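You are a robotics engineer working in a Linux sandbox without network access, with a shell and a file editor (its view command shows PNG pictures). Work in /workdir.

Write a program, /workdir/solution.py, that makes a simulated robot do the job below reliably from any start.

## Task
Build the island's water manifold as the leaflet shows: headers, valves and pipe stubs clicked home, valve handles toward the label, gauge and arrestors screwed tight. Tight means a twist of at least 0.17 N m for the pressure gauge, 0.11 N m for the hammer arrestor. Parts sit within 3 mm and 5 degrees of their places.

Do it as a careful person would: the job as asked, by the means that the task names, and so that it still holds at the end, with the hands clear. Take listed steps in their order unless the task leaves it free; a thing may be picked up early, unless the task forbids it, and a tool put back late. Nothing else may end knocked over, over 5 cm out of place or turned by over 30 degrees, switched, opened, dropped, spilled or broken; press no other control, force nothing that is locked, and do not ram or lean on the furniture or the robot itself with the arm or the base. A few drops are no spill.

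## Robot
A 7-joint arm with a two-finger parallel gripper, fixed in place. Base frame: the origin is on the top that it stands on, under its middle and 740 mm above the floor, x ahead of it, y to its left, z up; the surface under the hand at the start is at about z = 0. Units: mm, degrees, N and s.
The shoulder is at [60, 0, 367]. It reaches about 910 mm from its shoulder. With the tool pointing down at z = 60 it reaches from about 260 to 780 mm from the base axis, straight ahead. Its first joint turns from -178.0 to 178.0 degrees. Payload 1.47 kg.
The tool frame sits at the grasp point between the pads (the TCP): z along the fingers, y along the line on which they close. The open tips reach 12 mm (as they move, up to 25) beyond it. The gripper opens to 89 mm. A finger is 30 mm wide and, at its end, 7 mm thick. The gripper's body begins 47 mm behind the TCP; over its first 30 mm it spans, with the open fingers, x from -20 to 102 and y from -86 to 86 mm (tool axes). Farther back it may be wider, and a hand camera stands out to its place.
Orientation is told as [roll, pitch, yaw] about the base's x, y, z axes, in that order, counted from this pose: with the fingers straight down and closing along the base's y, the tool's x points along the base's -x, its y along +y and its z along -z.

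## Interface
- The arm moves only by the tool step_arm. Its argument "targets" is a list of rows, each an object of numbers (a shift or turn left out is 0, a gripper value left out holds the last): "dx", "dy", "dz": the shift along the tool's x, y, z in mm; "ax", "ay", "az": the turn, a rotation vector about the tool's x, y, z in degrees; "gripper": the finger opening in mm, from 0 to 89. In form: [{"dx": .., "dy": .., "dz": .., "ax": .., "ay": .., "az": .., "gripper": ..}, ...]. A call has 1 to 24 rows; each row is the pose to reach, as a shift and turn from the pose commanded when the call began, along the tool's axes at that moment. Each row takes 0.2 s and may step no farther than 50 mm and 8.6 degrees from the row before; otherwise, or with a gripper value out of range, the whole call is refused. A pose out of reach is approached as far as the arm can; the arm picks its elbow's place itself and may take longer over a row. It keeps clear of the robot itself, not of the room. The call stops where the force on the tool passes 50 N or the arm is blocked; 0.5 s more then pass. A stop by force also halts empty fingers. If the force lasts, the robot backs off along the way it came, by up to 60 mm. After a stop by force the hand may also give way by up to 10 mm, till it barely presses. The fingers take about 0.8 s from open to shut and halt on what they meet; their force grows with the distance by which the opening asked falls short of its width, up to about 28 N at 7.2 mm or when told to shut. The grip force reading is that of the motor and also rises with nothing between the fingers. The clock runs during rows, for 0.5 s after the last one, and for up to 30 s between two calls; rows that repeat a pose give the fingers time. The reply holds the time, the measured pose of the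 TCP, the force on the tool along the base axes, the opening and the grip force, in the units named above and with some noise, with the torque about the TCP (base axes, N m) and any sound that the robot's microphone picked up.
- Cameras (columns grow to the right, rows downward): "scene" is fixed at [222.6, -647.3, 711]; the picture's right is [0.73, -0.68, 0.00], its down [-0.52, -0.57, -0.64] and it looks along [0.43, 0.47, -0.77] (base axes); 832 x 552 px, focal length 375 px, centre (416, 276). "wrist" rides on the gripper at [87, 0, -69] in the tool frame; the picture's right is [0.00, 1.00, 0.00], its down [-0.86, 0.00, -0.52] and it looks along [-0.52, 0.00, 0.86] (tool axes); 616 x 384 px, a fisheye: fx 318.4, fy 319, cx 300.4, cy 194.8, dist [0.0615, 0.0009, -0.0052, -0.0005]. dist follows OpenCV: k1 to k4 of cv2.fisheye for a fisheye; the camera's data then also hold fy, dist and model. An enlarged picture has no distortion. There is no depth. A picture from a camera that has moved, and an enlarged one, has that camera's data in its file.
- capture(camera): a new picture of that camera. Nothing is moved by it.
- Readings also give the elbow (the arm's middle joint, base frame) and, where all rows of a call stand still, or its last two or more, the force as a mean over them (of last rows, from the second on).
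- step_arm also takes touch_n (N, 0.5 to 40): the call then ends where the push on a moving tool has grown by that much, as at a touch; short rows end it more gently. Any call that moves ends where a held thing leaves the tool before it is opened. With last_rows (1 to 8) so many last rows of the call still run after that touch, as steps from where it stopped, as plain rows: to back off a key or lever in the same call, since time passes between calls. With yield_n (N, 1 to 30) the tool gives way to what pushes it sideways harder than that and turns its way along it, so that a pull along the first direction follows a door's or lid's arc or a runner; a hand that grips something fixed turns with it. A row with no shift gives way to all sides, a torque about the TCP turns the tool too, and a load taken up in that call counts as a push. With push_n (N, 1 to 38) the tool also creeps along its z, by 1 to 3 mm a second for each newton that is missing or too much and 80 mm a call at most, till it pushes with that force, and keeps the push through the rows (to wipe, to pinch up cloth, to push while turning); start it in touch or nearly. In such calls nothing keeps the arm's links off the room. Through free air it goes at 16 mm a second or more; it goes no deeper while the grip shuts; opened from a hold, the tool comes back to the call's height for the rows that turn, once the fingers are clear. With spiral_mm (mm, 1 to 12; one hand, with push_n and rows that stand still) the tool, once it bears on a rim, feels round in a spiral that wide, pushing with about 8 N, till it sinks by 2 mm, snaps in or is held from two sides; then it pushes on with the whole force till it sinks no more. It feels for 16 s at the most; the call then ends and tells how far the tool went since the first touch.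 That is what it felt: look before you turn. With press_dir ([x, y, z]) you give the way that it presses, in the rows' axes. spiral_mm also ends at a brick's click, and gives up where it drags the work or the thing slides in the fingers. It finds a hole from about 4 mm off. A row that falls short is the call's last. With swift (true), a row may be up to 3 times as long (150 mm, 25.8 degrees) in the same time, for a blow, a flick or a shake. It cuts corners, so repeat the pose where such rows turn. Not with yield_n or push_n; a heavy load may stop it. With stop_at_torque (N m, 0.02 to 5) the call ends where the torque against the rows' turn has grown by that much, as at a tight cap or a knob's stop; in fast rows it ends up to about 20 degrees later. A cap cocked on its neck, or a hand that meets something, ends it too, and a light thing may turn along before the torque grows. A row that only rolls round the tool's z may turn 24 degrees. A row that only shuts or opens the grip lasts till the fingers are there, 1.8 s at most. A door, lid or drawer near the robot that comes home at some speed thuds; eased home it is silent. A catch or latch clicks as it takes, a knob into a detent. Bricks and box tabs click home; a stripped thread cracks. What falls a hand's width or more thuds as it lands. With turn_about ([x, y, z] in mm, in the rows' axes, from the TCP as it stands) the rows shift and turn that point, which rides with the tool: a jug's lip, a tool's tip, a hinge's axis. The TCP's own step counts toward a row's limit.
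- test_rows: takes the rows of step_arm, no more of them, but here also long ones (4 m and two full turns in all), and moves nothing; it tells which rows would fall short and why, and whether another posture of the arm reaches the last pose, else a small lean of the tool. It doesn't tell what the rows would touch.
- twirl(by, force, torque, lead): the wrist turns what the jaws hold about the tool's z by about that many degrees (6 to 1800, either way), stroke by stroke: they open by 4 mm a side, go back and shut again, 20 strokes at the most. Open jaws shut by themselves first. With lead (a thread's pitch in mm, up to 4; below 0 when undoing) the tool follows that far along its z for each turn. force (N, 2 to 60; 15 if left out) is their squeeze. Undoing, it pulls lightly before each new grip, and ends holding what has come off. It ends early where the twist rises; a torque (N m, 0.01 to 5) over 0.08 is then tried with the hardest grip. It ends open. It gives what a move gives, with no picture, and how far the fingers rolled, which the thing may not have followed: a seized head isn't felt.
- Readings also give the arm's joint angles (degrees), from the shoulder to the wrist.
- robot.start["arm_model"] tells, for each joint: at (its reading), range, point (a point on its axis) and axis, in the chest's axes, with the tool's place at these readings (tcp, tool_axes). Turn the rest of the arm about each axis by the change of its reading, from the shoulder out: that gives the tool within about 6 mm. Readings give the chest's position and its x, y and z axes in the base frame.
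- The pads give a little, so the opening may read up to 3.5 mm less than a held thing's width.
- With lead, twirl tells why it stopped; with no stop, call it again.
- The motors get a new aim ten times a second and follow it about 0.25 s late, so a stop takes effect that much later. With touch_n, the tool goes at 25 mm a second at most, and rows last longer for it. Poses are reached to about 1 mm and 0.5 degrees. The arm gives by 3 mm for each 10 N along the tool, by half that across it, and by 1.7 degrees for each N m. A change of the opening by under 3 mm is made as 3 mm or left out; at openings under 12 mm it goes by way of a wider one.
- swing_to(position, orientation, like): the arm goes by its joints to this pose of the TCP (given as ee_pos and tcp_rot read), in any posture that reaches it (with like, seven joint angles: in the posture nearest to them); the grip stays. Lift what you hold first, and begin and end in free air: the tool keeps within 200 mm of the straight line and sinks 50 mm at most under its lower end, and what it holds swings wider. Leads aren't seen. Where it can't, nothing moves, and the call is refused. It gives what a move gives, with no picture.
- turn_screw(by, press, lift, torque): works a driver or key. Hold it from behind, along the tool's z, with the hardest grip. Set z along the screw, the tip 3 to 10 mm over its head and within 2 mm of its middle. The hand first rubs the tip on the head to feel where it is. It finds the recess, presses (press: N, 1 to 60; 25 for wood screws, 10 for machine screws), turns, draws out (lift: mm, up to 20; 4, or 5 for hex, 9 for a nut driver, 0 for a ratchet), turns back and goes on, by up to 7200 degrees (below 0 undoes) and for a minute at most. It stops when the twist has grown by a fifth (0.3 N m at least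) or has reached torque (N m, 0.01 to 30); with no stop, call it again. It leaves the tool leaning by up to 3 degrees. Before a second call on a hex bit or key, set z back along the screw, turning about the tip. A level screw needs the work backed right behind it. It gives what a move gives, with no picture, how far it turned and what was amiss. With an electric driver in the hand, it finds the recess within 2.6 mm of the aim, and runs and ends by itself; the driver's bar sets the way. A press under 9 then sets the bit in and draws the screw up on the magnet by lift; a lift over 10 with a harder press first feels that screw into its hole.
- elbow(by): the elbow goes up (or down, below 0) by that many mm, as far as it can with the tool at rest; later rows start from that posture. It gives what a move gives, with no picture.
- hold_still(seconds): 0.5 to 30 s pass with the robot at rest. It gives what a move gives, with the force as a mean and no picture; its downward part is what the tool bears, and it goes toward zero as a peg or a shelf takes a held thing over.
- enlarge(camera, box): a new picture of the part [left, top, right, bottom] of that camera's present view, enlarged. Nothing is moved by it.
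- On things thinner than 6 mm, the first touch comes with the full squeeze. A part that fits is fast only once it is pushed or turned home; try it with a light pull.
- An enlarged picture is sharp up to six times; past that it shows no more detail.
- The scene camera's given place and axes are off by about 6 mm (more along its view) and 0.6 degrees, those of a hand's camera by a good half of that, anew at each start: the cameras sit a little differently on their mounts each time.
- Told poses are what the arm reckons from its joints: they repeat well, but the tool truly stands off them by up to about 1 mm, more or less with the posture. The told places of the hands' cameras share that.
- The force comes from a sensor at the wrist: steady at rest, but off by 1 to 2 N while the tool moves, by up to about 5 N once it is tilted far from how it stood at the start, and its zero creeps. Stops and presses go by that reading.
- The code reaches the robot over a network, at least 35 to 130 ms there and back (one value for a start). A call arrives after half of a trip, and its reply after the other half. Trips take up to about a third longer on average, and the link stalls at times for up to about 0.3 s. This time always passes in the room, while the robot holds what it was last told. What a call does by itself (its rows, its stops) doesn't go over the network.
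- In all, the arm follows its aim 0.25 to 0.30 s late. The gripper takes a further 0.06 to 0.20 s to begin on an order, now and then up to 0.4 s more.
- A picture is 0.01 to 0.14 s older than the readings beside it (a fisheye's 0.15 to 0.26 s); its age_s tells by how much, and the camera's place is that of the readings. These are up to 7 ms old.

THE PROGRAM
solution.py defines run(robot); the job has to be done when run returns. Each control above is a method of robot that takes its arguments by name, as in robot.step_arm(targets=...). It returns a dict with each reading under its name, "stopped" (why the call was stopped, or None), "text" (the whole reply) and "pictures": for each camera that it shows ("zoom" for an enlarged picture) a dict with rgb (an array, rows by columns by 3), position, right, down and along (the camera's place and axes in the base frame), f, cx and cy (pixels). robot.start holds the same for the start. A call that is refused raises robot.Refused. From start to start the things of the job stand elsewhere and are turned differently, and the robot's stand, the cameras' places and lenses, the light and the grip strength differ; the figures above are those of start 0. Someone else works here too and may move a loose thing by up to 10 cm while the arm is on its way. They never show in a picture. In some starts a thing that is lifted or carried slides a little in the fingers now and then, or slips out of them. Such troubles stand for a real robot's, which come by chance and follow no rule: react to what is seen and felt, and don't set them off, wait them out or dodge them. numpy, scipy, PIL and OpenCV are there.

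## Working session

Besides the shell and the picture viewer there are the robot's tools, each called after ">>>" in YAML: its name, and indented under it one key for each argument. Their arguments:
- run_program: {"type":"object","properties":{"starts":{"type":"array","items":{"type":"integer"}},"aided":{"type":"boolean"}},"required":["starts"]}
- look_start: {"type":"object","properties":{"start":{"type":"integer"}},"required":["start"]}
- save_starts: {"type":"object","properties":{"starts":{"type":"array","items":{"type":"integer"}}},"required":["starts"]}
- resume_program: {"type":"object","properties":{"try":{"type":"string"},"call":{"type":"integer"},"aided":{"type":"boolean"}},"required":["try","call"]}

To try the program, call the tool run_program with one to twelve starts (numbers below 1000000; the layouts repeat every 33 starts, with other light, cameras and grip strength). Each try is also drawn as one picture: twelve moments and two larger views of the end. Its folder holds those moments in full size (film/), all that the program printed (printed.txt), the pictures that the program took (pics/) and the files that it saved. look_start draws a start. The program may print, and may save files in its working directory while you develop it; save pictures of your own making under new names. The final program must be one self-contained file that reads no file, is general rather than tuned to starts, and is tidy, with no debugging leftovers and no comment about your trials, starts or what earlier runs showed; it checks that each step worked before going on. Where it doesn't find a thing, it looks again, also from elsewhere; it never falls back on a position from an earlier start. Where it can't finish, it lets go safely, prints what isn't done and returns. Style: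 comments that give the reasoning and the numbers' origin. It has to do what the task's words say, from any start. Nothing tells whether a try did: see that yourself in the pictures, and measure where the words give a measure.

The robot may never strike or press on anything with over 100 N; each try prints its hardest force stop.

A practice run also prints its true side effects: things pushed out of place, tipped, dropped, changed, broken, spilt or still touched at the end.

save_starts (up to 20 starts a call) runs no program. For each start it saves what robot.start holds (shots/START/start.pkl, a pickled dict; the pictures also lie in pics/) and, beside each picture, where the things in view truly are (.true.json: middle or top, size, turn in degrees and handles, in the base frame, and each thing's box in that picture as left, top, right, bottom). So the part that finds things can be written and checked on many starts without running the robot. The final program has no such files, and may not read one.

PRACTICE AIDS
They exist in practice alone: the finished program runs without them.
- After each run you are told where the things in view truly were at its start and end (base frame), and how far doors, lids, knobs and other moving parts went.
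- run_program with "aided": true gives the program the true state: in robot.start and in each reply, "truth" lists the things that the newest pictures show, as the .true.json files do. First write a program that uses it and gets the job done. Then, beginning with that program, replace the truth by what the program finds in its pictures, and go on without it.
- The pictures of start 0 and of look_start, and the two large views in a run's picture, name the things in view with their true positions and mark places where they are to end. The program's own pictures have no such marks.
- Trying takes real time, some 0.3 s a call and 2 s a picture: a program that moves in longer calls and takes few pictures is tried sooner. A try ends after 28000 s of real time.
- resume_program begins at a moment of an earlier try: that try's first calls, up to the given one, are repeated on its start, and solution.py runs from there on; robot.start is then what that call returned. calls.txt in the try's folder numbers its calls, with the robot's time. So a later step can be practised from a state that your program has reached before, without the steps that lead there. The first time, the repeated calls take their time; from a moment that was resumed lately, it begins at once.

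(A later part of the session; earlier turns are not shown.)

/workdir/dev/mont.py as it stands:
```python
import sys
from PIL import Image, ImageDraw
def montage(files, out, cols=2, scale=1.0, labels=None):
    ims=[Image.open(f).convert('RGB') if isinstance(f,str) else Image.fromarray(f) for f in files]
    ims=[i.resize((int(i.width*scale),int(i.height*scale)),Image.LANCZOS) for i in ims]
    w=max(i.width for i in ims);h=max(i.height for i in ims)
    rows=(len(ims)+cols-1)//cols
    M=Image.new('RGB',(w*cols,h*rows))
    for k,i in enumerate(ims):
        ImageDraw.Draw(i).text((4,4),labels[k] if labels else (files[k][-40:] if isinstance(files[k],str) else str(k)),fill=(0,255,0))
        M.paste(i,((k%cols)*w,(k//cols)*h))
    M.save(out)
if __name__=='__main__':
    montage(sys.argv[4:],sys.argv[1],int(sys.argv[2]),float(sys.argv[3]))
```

View /tmp/a.png

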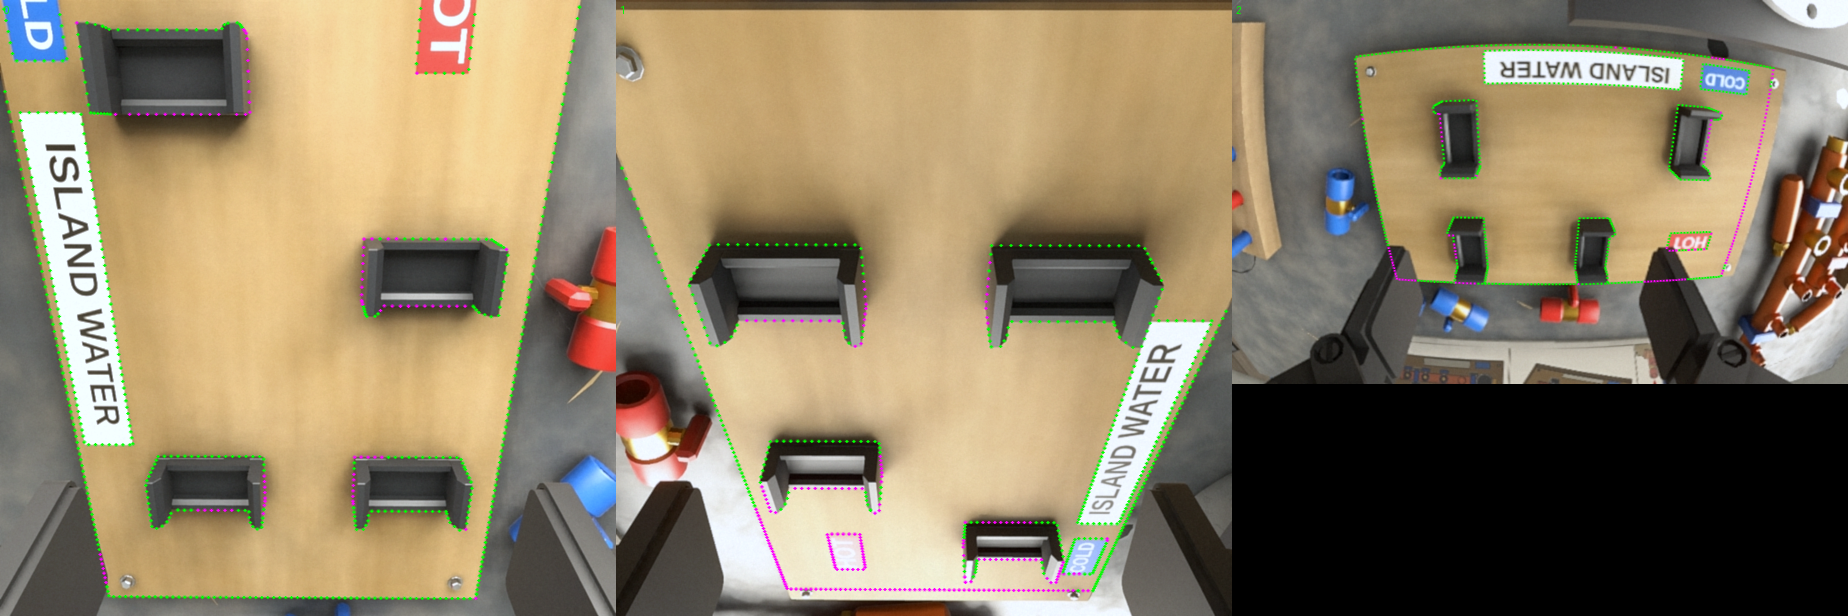

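```bash
cd /workdir && ls -la . src dev && cat src/10_geometry.py
```

```text
.:
total 44
drwxr-xr-x  8 agent agent 4096 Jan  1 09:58 .
drwxr-xr-x 22 root  root  4096 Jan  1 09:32 ..
drwxr-xr-x  2 agent agent 4096 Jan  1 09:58 dev
drwxr-xr-x  2 agent agent 4096 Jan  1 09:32 pics
drwxr-xr-x 19 agent agent 4096 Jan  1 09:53 runs
drwxr-xr-x 40 agent agent 4096 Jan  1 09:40 shots
-rw-r--r--  1 agent agent 8113 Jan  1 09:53 solution.py
drwxr-xr-x  2 agent agent 4096 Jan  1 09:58 src
drwxr-xr-x  3 agent agent 4096 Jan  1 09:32 start0

dev:
total 52
drwxr-xr-x 2 agent agent 4096 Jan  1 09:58 .
drwxr-xr-x 8 agent agent 4096 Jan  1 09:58 ..
-rw-r--r-- 1 agent agent 1328 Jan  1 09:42 base0.py
-rw-r--r-- 1 agent agent 2431 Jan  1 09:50 cal0.py
-rw-r--r-- 1 agent agent 6765 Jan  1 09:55 core0.py
-rw-r--r-- 1 agent agent  176 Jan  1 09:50 fix0.npy
-rw-r--r-- 1 agent agent  176 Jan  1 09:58 fix0b.npy
-rw-r--r-- 1 agent agent 1082 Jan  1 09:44 kin0.py
-rw-r--r-- 1 agent agent 4197 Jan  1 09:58 lib.py
-rw-r--r-- 1 agent agent  746 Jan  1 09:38 mont.py
-rw-r--r-- 1 agent agent 2480 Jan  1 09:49 vis0.py

src:
total 28
drwxr-xr-x 2 agent agent  4096 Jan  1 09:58 .
drwxr-xr-x 8 agent agent  4096 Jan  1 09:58 ..
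-rw-r--r-- 1 agent agent  4291 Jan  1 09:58 10_geometry.py
-rw-r--r-- 1 agent agent 11458 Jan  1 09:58 30_vision.py
import itertools

import cv2
import numpy as np
from scipy.ndimage import distance_transform_edt, map_coordinates
from scipy.spatial import ConvexHull
from scipy.spatial.transform import Rotation

# ---------------------------------------------------------------------------------------------
# Poses (4 x 4 matrices; mm and degrees)
# ---------------------------------------------------------------------------------------------

X, Y, Z = np.eye(3)


def unit(v):
    v = np.asarray(v, float)
    return v / (np.linalg.norm(v, axis=-1, keepdims=True) + 1e-12)


def heading(degrees):
    """The level unit vector at this azimuth."""
    return np.array([np.cos(np.radians(degrees)), np.sin(np.radians(degrees)), 0.0])


def azimuth(v):
    return np.degrees(np.arctan2(v[1], v[0]))


def angle_between(a, b):
    return np.degrees(np.arccos(np.clip(unit(a) @ unit(b), -1, 1)))


def pose(position=(0, 0, 0), rotation=np.eye(3)):
    T = np.eye(4)
    T[:3, :3], T[:3, 3] = rotation, position
    return T


def turn(axis, degrees, about=(0, 0, 0)):
    """The turn about a line through a point."""
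    R = Rotation.from_rotvec(np.asarray(axis, float) * np.radians(degrees)).as_matrix()
    return pose(about - R @ about, R)


def frame(position, z, x):
    """The pose with this z axis, and its x axis as near to x as can be."""
    z = unit(z)
    x = unit(np.asarray(x, float) - z * (z @ x))
    return pose(position, np.column_stack([x, np.cross(z, x), z]))


def inverse(T):
    return pose(-T[:3, :3].T @ T[:3, 3], T[:3, :3].T)


def carry(T, points):
    return np.asarray(points, float) @ T[:3, :3].T + T[:3, 3]


def shifted(T, by):
    return pose(by) @ T


def rotation_vector(T):
    return Rotation.from_matrix(T[:3, :3]).as_rotvec(degrees=True)


def blend(A, B, share):
    """The pose that lies this share of the straight way from A to B."""
    step = inverse(A) @ B
    part = Rotation.from_rotvec(rotation_vector(step) * share, degrees=True).as_matrix()
    return A @ pose(step[:3, 3] * share, part)


def ramp(value, zero, one):
    """Rises from 0 to 1 as value goes from zero to one."""
    return np.clip((value - zero) / (one - zero), 0, 1)


class Solid:
    """A convex piece of a thing, in one colour."""

    def __init__(self, colour, corners):
        self.colour = colour
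        self.corners = np.asarray(corners, float)
        self.planes = np.unique(ConvexHull(self.corners).equations.round(4), axis=0)
        self.middle = (self.corners.min(0) + self.corners.max(0)) / 2
        self.radius = np.linalg.norm(self.corners - self.middle, axis=1).max()

    def distance(self, origins, directions):
        """How far each ray goes till it enters the piece; inf where it misses."""
        origins, directions = np.broadcast_arrays(origins, directions)
        found = np.full(len(origins), np.inf)
        near = np.linalg.norm(np.cross(self.middle - origins, directions), axis=1) < self.radius
        slope = directions[near] @ self.planes[:, :3].T
        slope[np.abs(slope) < 1e-9] = 1e-9
        reach = -(origins[near] @ self.planes[:, :3].T + self.planes[:, 3]) / slope
        enter = np.where(slope < 0, reach, -np.inf).max(1)
        leave = np.where(slope > 0, reach, np.inf).min(1)
        found[near] = np.where((enter < leave) & (enter > 0), enter, np.inf)
        return found


def lathe(colour, profile, origin=(0, 0, 0), axis=Z, sides=24):
    """A turned piece from (height, radius) pairs."""
    a = np.arange(sides) * 2 * np.pi / sides
    rings = [np.column_stack([r * np.cos(a), r * np.sin(a), np.full(sides, h)]) for h, r in profile]
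    return Solid(colour, carry(frame(origin, axis, np.roll(axis, 1)), np.vstack(rings)))


def box(colour, xs, ys, zs):
    return Solid(colour, list(itertools.product(xs, ys, zs)))


def first_hit(bodies, origins, directions):
    """For each ray: the distance to the nearest piece of (solids, pose) pairs, and its number."""
    distances = []
    for solids, T in bodies:
        own_origins, own_directions = carry(inverse(T), origins), directions @ T[:3, :3]
        distances += [solid.distance(own_origins, own_directions) for solid in solids]
    distances = np.array(distances)
    nearest = distances.min(0)
    return nearest, np.where(np.isfinite(nearest), distances.argmin(0), -1)
```

```bash
cd /workdir && cat src/30_vision.py && cat dev/lib.py && cat dev/core0.py
```

```text
# ---------------------------------------------------------------------------------------------
# Seeing
# ---------------------------------------------------------------------------------------------

def colour_share(colour, rgb):
    """How much (0 to 1) white-balanced pixels look like this material.

    Measured hues: red -5 to 8, copper 12 to 26, brass 33 to 46, blue near 215. Wood shares the
    hue of brass, but its saturation stays under 0.5; the bench's stays under 0.2.
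    """
    hsv = cv2.cvtColor(np.float32(rgb).reshape(1, -1, 3), cv2.COLOR_RGB2HSV).reshape(rgb.shape)
    hue, saturation, value = (hsv[..., 0] + 60) % 360 - 60, hsv[..., 1], hsv[..., 2]
    hues, saturations = {
        "blue": ((185, 200, 235, 250), (0.17, 0.35, 1.1, 1.2)),
        "red": ((-30, -15, 7, 12), (0.22, 0.42, 1.1, 1.2)),
        "copper": ((7, 12, 26, 31), (0.30, 0.50, 1.1, 1.2)),
        "brass": ((25, 31, 52, 62), (0.46, 0.58, 1.1, 1.2)),
        "wood": ((22, 28, 42, 52), (0.17, 0.27, 0.52, 0.62)),
        "grey": ((-99, -98, 398, 399), (-1, -0.9, 0.17, 0.28)),
    }[colour]
    return (ramp(hue, *hues[:2]) * ramp(hue, hues[3], hues[2])
            * ramp(saturation, *saturations[:2]) * ramp(saturation, saturations[3], saturations[2])
            * ramp(value, 12, 30))


def edge_share(colour, inside, outside):
    """How much (0 to 1) a pair of colours looks like the rim of a piece of this material."""
    light_in, light_out = inside.mean(-1) + 4, outside.mean(-1) + 4
    if colour == "black":
        return ramp(light_in / light_out, 0.93, 0.7) * ramp(np.ptp(inside, axis=-1), 40, 22)
    if colour == "white":
        paler = ramp(inside.min(-1) / (outside.min(-1) + 4), 1.05, 1.3)
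        return paler * colour_share("grey", inside)
    own, other = colour_share(colour, inside), colour_share(colour, outside)
    if colour in ("copper", "brass"):
        # Glare on metal is no rim, but metal in glare against a darker ground is one.
        other = np.maximum(other, ramp(light_out / light_in, 1.15, 1.5) * ramp(light_out, 170, 215))
        own = np.maximum(own, 0.5 * ramp(light_in, 205, 235))
    return np.clip(own - other, 0, 1)


class View:
    """A picture of the wrist camera, with its place corrected by the calibration."""

    def __init__(self, picture, mount=np.eye(4), grey=np.ones(3), hand=None):
        axes = np.column_stack([picture["right"], picture["down"], picture["along"]])
        self.told = pose(picture["position"], Rotation.from_matrix(axes).as_matrix())
        self.pose = self.told @ mount
        self.focal = np.array([picture["f"], picture.get("fy", picture["f"])])
        self.centre = np.array([picture["cx"], picture["cy"]]) - 0.5  # pixels count from a corner
        self.bend = picture.get("dist")
        self.rgb = np.float32(picture["rgb"] / grey)
        self.smooth = cv2.GaussianBlur(self.rgb, (0, 0), 0.8)
        self.size = np.array(self.rgb.shape[1::-1])
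        self.hand = [hand] if hand else []  # (solids, pose) of the fingers, which hide things
        self.maps = {}

    @property
    def eye(self):
        return self.pose[:3, 3]

    def bent(self, angle):
        """OpenCV's fisheye model: the factor by which it stretches an angle off the axis."""
        return np.polyval(np.r_[self.bend[::-1], 1], angle * angle)

    def pixels(self, points):
        own = (np.asarray(points, float) - self.eye) @ self.pose[:3, :3]
        if self.bend is None:
            return own[..., :2] / np.maximum(own[..., 2:], 1) * self.focal + self.centre
        off = np.hypot(own[..., 0], own[..., 1]) + 1e-9
        angle = np.minimum(np.arctan2(off, own[..., 2]), 1.5)
        return own[..., :2] * (angle * self.bent(angle) / off)[..., None] * self.focal + self.centre

    def rays(self, pixels):
        flat = (np.asarray(pixels, float) - self.centre) / self.focal
        if self.bend is not None:
            off = np.linalg.norm(flat, axis=-1) + 1e-9
            angle = off
            for _ in range(6):
                angle = off / self.bent(angle)
            flat = flat * (np.tan(angle) / off)[..., None]
        return unit(np.concatenate([flat, np.ones_like(flat[..., :1])], -1)) @ self.pose[:3, :3].T

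    def on_level(self, pixels, height):
        rays = self.rays(pixels)
        return self.eye + rays * ((height - self.eye[2]) / np.minimum(rays[..., 2:], -0.01))

    def shows(self, pixels, margin=3):
        return ((pixels >= margin) & (pixels < self.size - 1 - margin)).all(-1)

    def colours(self, pixels):
        at = [pixels[..., 1], pixels[..., 0]]
        return np.stack([map_coordinates(self.smooth[..., c], at, order=1, mode="nearest")
                         for c in range(3)], -1)


class Outline:
    """The points of a thing's outline that a view should show, and where it does show them."""

    def __init__(self, view, solids, T, others=()):
        self.view = view
        bodies = [(solids, T)] + list(others) + view.hand
        palette = np.array([solid.colour for group, _ in bodies for solid in group] + [""])
        to_camera = inverse(view.pose) @ T
        spacing = max(1.5, np.sqrt(sum(solid.radius for solid in solids)) / 7)
        points, tangents, owners = [np.zeros((0, 3))], [np.zeros((0, 3))], [np.zeros(0, int)]
        for number, solid in enumerate(solids):
            own = carry(to_camera, solid.corners)
            if solid.colour == "plain" or own[:, 2].min() < 10:
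                continue
            rim = solid.corners[cv2.convexHull(np.float32(own[:, :2] / own[:, 2:]),
                                               returnPoints=False)[:, 0]]
            sides = np.roll(rim, -1, 0) - rim
            ends = np.cumsum(np.linalg.norm(sides, axis=1))
            at = np.arange(spacing / 2, ends[-1], spacing)
            side = np.searchsorted(ends, at)
            points.append(rim[side] + sides[side] - unit(sides[side]) * (ends[side] - at)[:, None])
            tangents.append(unit(sides[side]))
            owners.append(np.full(len(at), number))
        points, tangents, owners = map(np.concatenate, (points, tangents, owners))
        world = carry(T, points)
        pixels = view.pixels(world)
        along = view.pixels(world + 0.2 * tangents @ T[:3, :3].T) - pixels
        normals = unit(along[:, ::-1] * [1, -1])
        depth = np.linalg.norm(world - view.eye, axis=1)
        scale = view.focal[0] / depth  # pixels per mm
        nudge = normals * np.maximum(0.7 * scale, 1.0)[:, None]
        _, inner = first_hit(bodies, view.eye, view.rays(pixels - nudge))
        beyond, outer = first_hit(bodies, view.eye, view.rays(pixels + nudge))
        # An edge that runs along the line of sight is short in the picture, and counts less.
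        weights = np.linalg.norm(along, axis=1) / (0.2 * scale)
        keep = ((inner == owners) & (beyond > depth - 1.5) & (palette[outer] != palette[owners])
                & view.shows(pixels) & (weights > 0.2))
        self.points, self.normals, self.scale = points[keep], normals[keep], scale[keep]
        self.weights, self.palette, self.expected = weights[keep], palette[owners[keep]], pixels[keep]
        self.found, self.strength = self.expected, np.zeros(keep.sum())

    def search(self, reach):
        """Looks across the outline, this many mm each way, for the rim of each piece."""
        if not len(self.points):
            return self
        half = max(3.0, reach * np.median(self.scale))
        step = max(0.5, half / 24)
        offsets = np.arange(-np.ceil(half / step), np.ceil(half / step) + 1) * step
        gap = int(np.ceil(max(1.5, 0.35 * np.median(self.scale)) / step))
        wide = np.arange(-len(offsets) // 2 + 1 - gap, len(offsets) // 2 + 1 + gap) * step
        line = self.view.colours(self.expected[:, None] + wide[:, None] * self.normals[:, None])
        inside, outside = line[:, :-2 * gap], line[:, 2 * gap:]
        share = np.zeros(inside.shape[:2])
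        for colour in set(self.palette):
            rows = self.palette == colour
            share[rows] = edge_share(colour, inside[rows], outside[rows])
        slope = np.linalg.norm(np.gradient(line, axis=1), axis=2)[:, gap:-gap]
        merit = share * np.sqrt(slope) * np.exp(-0.5 * (offsets / half) ** 2)
        rows, best = np.arange(len(line)), merit.argmax(1)
        # The materials tell which rim it is; the steepest change of colour tells just where.
        window = np.clip(best[:, None] + np.arange(-gap, gap + 1), 0, len(offsets) - 1)
        steep = slope[rows[:, None], window]
        steep = np.maximum(steep - 0.6 * steep.max(1, keepdims=True), 1e-9)
        offset = (offsets[window] * steep).sum(1) / steep.sum(1)
        self.found = self.expected + offset[:, None] * self.normals
        self.strength = ramp(share[rows, best], 0.1, 0.5) * self.view.shows(self.found)
        return self

    def misfit(self, T):
        """How far (mm) each point of the outline lies from the rim that was found."""
        off = self.view.pixels(carry(T, self.points)) - self.found
        return (off * self.normals).sum(1) / self.scale

    def trust(self, T, tolerance):
        tolerance = np.maximum(tolerance, 0.5 / self.scale)
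        return self.weights * self.strength / (1 + (self.misfit(T) / tolerance) ** 2)


def refine(outlines, place, doubts, tolerance, start):
    """Gauss-Newton on the numbers that place(numbers) turns into a pose; doubts are their priors."""
    def misfits(numbers):
        T = place(numbers)
        return np.concatenate([outline.misfit(T) for outline in outlines])

    numbers = start.copy()
    for _ in range(3):
        slopes = np.column_stack([misfits(numbers + 0.01 * e) for e in np.eye(len(numbers))])
        now, T = misfits(numbers), place(numbers)
        slopes = (slopes - now[:, None]) / 0.01
        # Neighbouring points err together, so each is worth only a part of a measurement.
        trust = 0.5 * np.concatenate([outline.trust(T, tolerance) for outline in outlines])
        prior = 1 / np.asarray(doubts, float) ** 2
        numbers -= np.linalg.solve(slopes.T @ (slopes * trust[:, None]) + np.diag(prior),
                                   slopes.T @ (now * trust) + prior * numbers)
    return numbers


def support(outlines, T):
    """The share of the outline along which the pictures show a rim."""
    total = sum(outline.weights.sum() for outline in outlines)
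    met = sum((outline.weights * outline.strength
               * (np.abs(outline.misfit(T)) < np.maximum(0.8, 1.3 / outline.scale))).sum()
              for outline in outlines)
    return met / total if total > 12 else 0.0


def fit(views, solids, T, freedoms, reach, others=()):
    """Moves a model till its outline lies on the pictures' rims. Returns its pose and support.

    A freedom is (axis, point, doubt): a shift along the axis if point is None, else a turn.
    """
    def place(numbers):
        moved = T
        for (axis, point, _), number in zip(freedoms, numbers):
            moved = (pose(axis * number) if point is None else turn(axis, number, point)) @ moved
        return moved

    numbers = np.zeros(len(freedoms))
    reaches = [reach] + [r for r in reach * 0.6 ** np.arange(8) if r > 1.5] + [1.5]
    for r in reaches:
        outlines = [Outline(view, solids, place(numbers), others).search(r) for view in views]
        numbers = refine(outlines, place, [f[2] for f in freedoms], r / 4, numbers)
    return place(numbers), support(outlines, place(numbers))

import sys,glob,json,pickle,os
sys.path.insert(0,'/workdir/dev')
import numpy as np
from PIL import Image
from mont import montage
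np.set_printoptions(precision=2,suppress=True,linewidth=170)
for _f in sorted(glob.glob('/workdir/src/*.py')):
    exec(compile(open(_f).read(),_f,'exec'))
def load(path):
    path=path[:-4] if path.endswith('.png') else path
    d=json.load(open(path+'.json')); d['rgb']=np.array(Image.open(path+'.png').convert('RGB'))
    if 'dist' in d: d['dist']=np.array(d['dist'])
    return d
def fixpose(f): return pose(f[:3],Rotation.from_rotvec(f[3:6],degrees=True).as_matrix())
def draw(view,things,im=None,scale=1,reach=1.5,colour=None):
    if im is None: im=cv2.resize(np.uint8(np.clip(view.rgb,0,255)),None,fx=scale,fy=scale,interpolation=cv2.INTER_CUBIC)
    for solids,T in things:
        o=Outline(view,solids,T).search(reach)
        if not len(o.points): continue
        good=(o.strength>.5)&(abs(o.misfit(T))<np.maximum(.8,1.3/o.scale))
        for p,g in zip((o.expected+.5)*scale-.5,good): cv2.circle(im,(int(p[0]*8),int(p[1]*8)),8 if view.bend is None else 4,colour or ((0,255,0) if g else (255,0,255)),-1,cv2.LINE_AA,3)
    return im
def ortho(s,O,U,V,ur,vr,sc,grid=10):
    u=np.arange(ur[0],ur[1],1/sc);v=np.arange(vr[1],vr[0],-1/sc)
    P=np.array(O)+u[None,:,None]*np.array(U)+v[:,None,None]*np.array(V)
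    m=s.pixels(P).astype(np.float32); im=np.uint8(np.clip(cv2.remap(s.rgb,m[...,0],m[...,1],cv2.INTER_CUBIC),0,255))
    if grid:
        o=im.copy()
        for g in np.arange(np.ceil(ur[0]/grid)*grid,ur[1],grid): x=int(round((g-ur[0])*sc)); cv2.line(o,(x,0),(x,len(v)),(0,255,0),1)
        for g in np.arange(np.ceil(vr[0]/grid)*grid,vr[1],grid): y=int(round((vr[1]-g)*sc)); cv2.line(o,(0,y),(len(u),y),(0,255,0),1)
        im=cv2.addWeighted(im,.7,o,.3,0); k=max(1,int(np.ceil(35/(grid*sc))))*grid
        for g in np.arange(np.ceil(ur[0]/k)*k,ur[1],k): cv2.putText(im,f'{g:.0f}',(int((g-ur[0])*sc)+1,len(v)-3),0,.4,(255,255,0))
        for g in np.arange(np.ceil(vr[0]/k)*k,vr[1],k): cv2.putText(im,f'{g:.0f}',(1,int((vr[1]-g)*sc)-1),0,.4,(255,255,0))
    return im
def shapefit(views,build,par,place,pp,doubts=None,reaches=(4,3,2,1.5,1.5),mountfree=False,log=True):
    """fit shape parameters (dict) and pose parameters (array; place(pp)->T, may set view poses)"""
    from scipy.optimize import least_squares
    keys=list(par); x0=np.r_[[par[k] for k in keys],pp]; x=x0.copy(); n=len(keys)
    for r in reaches:
        S=build(dict(zip(keys,x[:n]))); T=place(x[n:])
        os_=[Outline(v,S,T).search(r) for v in views]
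        C=np.vstack([s.corners for s in S]); D=[]
        for i in range(n):
            y=x[:n].copy(); y[i]+=.01; D.append((np.vstack([s.corners for s in build(dict(zip(keys,y)))])-C)/.01)
        D=np.array(D); own=np.concatenate([[i]*len(s.corners) for i,s in enumerate(S)]); col=np.array([S[i].colour for i in own])
        M=[]
        for o in os_:
            m=np.zeros((n,len(o.points),3))
            for j,p in enumerate(o.points):
                best=(9,)
                for i,s in enumerate(S):
                    if s.colour!=o.palette[j] or abs((s.planes[:,:3]@p+s.planes[:,3]).max())>.05: continue
                    idx=np.where(own==i)[0]; d=C[idx]-p; L=np.linalg.norm(d,axis=1)+1e-9; c=(d/L[:,None])@(d/L[:,None]).T
                    a,b=np.unravel_index(c.argmin(),c.shape)
                    if c[a,b]<best[0]: best=(c[a,b],idx[a],idx[b],L[b]/(L[a]+L[b]))
                if len(best)>1: m[:,j]=D[:,best[1]]*best[3]+D[:,best[2]]*(1-best[3])
            M.append(m)
        base=[o.points.copy() for o in os_]; xb=x.copy()
        def res(y):
            T=place(y[n:]); out=[]
            for o,b,m in zip(os_,base,M):
                o.points=b+np.tensordot(y[:n]-xb[:n],m,1); out.append(o.misfit(T)*np.sqrt(o.weights*o.strength*np.minimum(1,o.scale/2)))
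            return np.concatenate(out+[(y-x0)*.03])
        s=least_squares(res,x,loss='cauchy',f_scale=r/6); x=s.x
    print({k:round(float(v),2) for k,v in zip(keys,x[:n])},x[n:],'support',round(support(os_,place(x[n:])),2),'med',np.median(abs(s.fun[s.fun!=0])).round(3))
    return build(dict(zip(keys,x[:n]))),place(x[n:]),x[n:]
import numpy as np, cv2
from scipy.spatial.transform import Rotation as Rot
X,Y,Z=np.eye(3)
R0=np.diag([-1.,1,-1])
def unit(v):
    v=np.asarray(v,float); return v/np.linalg.norm(v,axis=-1,keepdims=True)
def turn(axis,deg): return Rot.from_rotvec(np.asarray(axis,float)*np.radians(deg)).as_matrix()
def rot_of(rpy): return Rot.from_euler('xyz',rpy,degrees=True).as_matrix()@R0
def rpy_of(R): return Rot.from_matrix(R@R0).as_euler('xyz',degrees=True)
def tool(z,x):
    z=unit(z); x=unit(np.asarray(x,float)-z*(z@x)); return np.c_[x,np.cross(z,x),z]
def az(d): return np.array([np.cos(np.radians(d)),np.sin(np.radians(d)),0])
SH=np.array([60.,0,367])
UP=np.array([52.5,0,293.]);FORE=np.array([-77.5,0,342.5]);WR=np.array([-76,0,246.8])
LIM=np.array([[-175.0, 175.0], [-116.0, 118.0], [-175.0, 175.0], [-3.0, 181.0], [-175.0, 175.0], [-95.0, 178.0], [-175.0, 175.0]])
def rz(a):
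    c,s=np.cos(a),np.sin(a);M=np.zeros(np.shape(a)+(3,3));M[...,0,0]=M[...,1,1]=c;M[...,1,0]=s;M[...,0,1]=-s;M[...,2,2]=1;return M
def ry(a):
    c,s=np.cos(a),np.sin(a);M=np.zeros(np.shape(a)+(3,3));M[...,0,0]=M[...,2,2]=c;M[...,0,2]=s;M[...,2,0]=-s;M[...,1,1]=1;return M
def fk(q):
    a=np.radians(q).T
    A=rz(a[0])@ry(a[1])@rz(a[2]); E=SH+A@UP
    B=A@ry(a[3]); W=E+B@FORE
    C=B@rz(a[4])@ry(a[5])
    return W+C@WR, C@rz(a[6]+np.pi), E, W
def ik(p,R,j7=np.arange(-172.,173,4)):
    a7=np.radians(j7); C=R@rz(-a7-np.pi); W=p-C@WR; d=W-SH; L=np.linalg.norm(d,axis=1)
    lu,lf=np.linalg.norm(UP),np.linalg.norm(FORE)
    c=(L**2-lu**2-lf**2)/(2*lu*lf)
    a4=np.arccos(np.clip(c,-1,1))+np.arctan2(UP[0],UP[2])-np.arctan2(FORE[0],FORE[2])
    loc=unit(UP+ry(a4)@FORE); f=ry(a4)@Z          # in the upper arm's frame
    side=np.cross(Y,loc); fa=(f*loc).sum(1); fb=(f*side).sum(1)
    u=d/L[:,None]; y6=C[:,:,1]; ya=(y6*u).sum(1); e1=y6-ya[:,None]*u; n=np.linalg.norm(e1,axis=1)+1e-9; e1/=n[:,None]; e2=np.cross(u,e1)
    k=-fa*ya/(fb*n); ok=(abs(c)<1)&(abs(k)<1); out=[]
    for sg in (1,-1):
        s=k[:,None]*e1+sg*np.sqrt(np.clip(1-k*k,0,1))[:,None]*e2
        A=np.stack([u,s,np.cross(u,s)],2)@np.stack([loc,side,np.cross(loc,side)],1)
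        D=(A@ry(a4)).transpose(0,2,1)@C
        a5=np.arctan2(-D[:,0,1],D[:,1,1]); a6=np.arctan2(-D[:,2,0],D[:,2,2])
        for t in (1,-1):
            a2=t*np.arccos(np.clip(A[:,2,2],-1,1)); a1=np.arctan2(t*A[:,1,2],t*A[:,0,2]); a3=np.arctan2(t*A[:,2,1],-t*A[:,2,0])
            out.append(np.degrees(np.c_[a1,a2,a3,a4,a5,a6,a7])[ok])
    q=np.vstack(out)
    return q[((q>LIM[:,0]+1)&(q<LIM[:,1]-1)).all(1)]
def best_q(p,R,near=None):
    q=ik(np.array(p,float),R,np.arange(-172.,173,1))
    if not len(q): return None
    m=np.minimum(q-LIM[:,0],LIM[:,1]-q)
    cost=(q[:,2]/40)**2+(q[:,4]/90)**2+(np.clip(25-m,0,None)**2).sum(1)/100
    return q[np.argmin(cost)]
class Arm:
    def __init__(s,robot):
        s.robot=robot; s.note(robot.start)
    def note(s,r):
        s.last=r; s.p=np.array(r['ee_pos']); s.R=rot_of(r['tcp_rot']); s.q=np.array(r['joint angles'])
        return r
    def swing(s,p,R):
        q=best_q(p,R)
        r=s.note(s.robot.swing_to(position=[float(v) for v in p],orientation=[float(v) for v in rpy_of(R)],like=[float(v) for v in q]))
        print('want',q.round(1),'got',s.q,'t',r['t'])
        return r
    def go(s,p,R=None,grip=None,step=45,turn=8,hold=0,**kw):
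        R=s.R if R is None else R; p=np.array(p,float)
        for _ in range(5):
            d=s.R.T@(p-s.p); w=Rot.from_matrix(s.R.T@R).as_rotvec(degrees=True)
            n=int(max(1,np.ceil(np.linalg.norm(d)/step),np.ceil(np.linalg.norm(w)/turn)))
            rows=[dict(zip(('dx','dy','dz','ax','ay','az'),map(float,np.r_[d,w]*min(1,(i+1)/n)))) for i in range(min(n+hold,24))]
            if grip is not None:
                for r in rows: r['gripper']=grip
            r=s.note(s.robot.step_arm(targets=rows,**kw))
            if n<=24 or r['stopped']: break
        return r
    def rows(s,rows,**kw): return s.note(s.robot.step_arm(targets=rows,**kw))
    def grip(s,w): return s.rows([{'gripper':w}])
    def show(s,tag=''):
        r=s.last
        print(tag,{k:v for k,v in r.items() if k not in('text','truth','pictures','chest position','chest axes','arm_model','elbow',"joints allow a turn about the tool's z of") and v is not None})
    def view(s,target,azi,elev,dist):
        """camera at dist from target, seen from azimuth azi and elevation elev"""
        back=az(azi)*np.cos(np.radians(elev))+Z*np.sin(np.radians(elev))
        along=-back; right=np.cross(Z,az(azi))*-1; down=np.cross(along,right)
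        M=np.c_[[0,1,0],[-.856,0,-.517],[-.517,0,.856]]
        R=Rot.from_matrix(np.c_[right,down,along]@M.T).as_matrix()
        return np.array(target)+back*dist-R@[87,0,-69],R
    def zoom(s,half=80,c=(300,170)):
        return s.robot.enlarge(camera='wrist',box=[c[0]-half,c[1]-half,c[0]+half,c[1]+half])
    def path(s,poses,grip=None,**kw):
        for k in range(0,len(poses),24):
            rows=[dict(zip(('dx','dy','dz','ax','ay','az'),map(float,np.r_[s.R.T@(p-s.p),Rot.from_matrix(s.R.T@R).as_rotvec(degrees=True)]))) for p,R in poses[k:k+24]]
            if grip is not None:
                for r in rows: r['gripper']=grip
            r=s.rows(rows,**kw)
        return r
    def joint(s,p,R,grip=None):
        q=best_q(np.array(p,float),R); q0=s.q
        t=np.linspace(0,1,200);P,Rs,_,_=fk(q0+t[:,None]*(q-q0))
        d=np.maximum(np.linalg.norm(np.diff(P,axis=0),axis=1)/42,np.degrees(Rot.from_matrix(Rs[:-1].transpose(0,2,1)@Rs[1:]).magnitude())/7.2)
        c=np.r_[0,np.cumsum(d)]; n=int(np.ceil(c[-1])); tt=np.interp(np.arange(1,n+1)/n*c[-1],c,t)
        P,Rs,_,_=fk(q0+tt[:,None]*(q-q0)); poses=list(zip(P,Rs))
        for k in range(0,n,20): s.path(poses[k:k+20],grip)
        log('joint want',q.round(),'got',s.q.round(),'err',(s.p-p).round(1))
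LOG=open('log.txt','w') if __name__!='core0' else None
def log(*a): print(*a,file=LOG,flush=True)
def show(s,tag=''):
    r=s.last
    log(tag,{k:v for k,v in r.items() if k not in('text','truth','pictures','chest position','chest axes','arm_model','elbow','joint angles','gripper_force',"joints allow a turn about the tool's z of") and v is not None})
Arm.show=show
def truth(r,*names):
    for t in r.get('truth',[]):
        if any(n in t['name'] for n in names): log('   T',t['name'],t['centre'],t['yaw'],t['tilt'],t['foot_top_z'])
def scene(robot,P,half=50):
    cam=robot.start['pictures']['scene'] if 'scene' in robot.start['pictures'] else robot.capture(camera='scene')['pictures']['scene']
    d=np.array(P)-cam['position']; u,v=cam['cx']+cam['f']*(d@cam['right'])/(d@cam['along']),cam['cy']+cam['f']*(d@cam['down'])/(d@cam['along'])
    return robot.enlarge(camera='scene',box=[int(u-half*1.5),int(v-half),int(u+half*1.5),int(v+half)])
```

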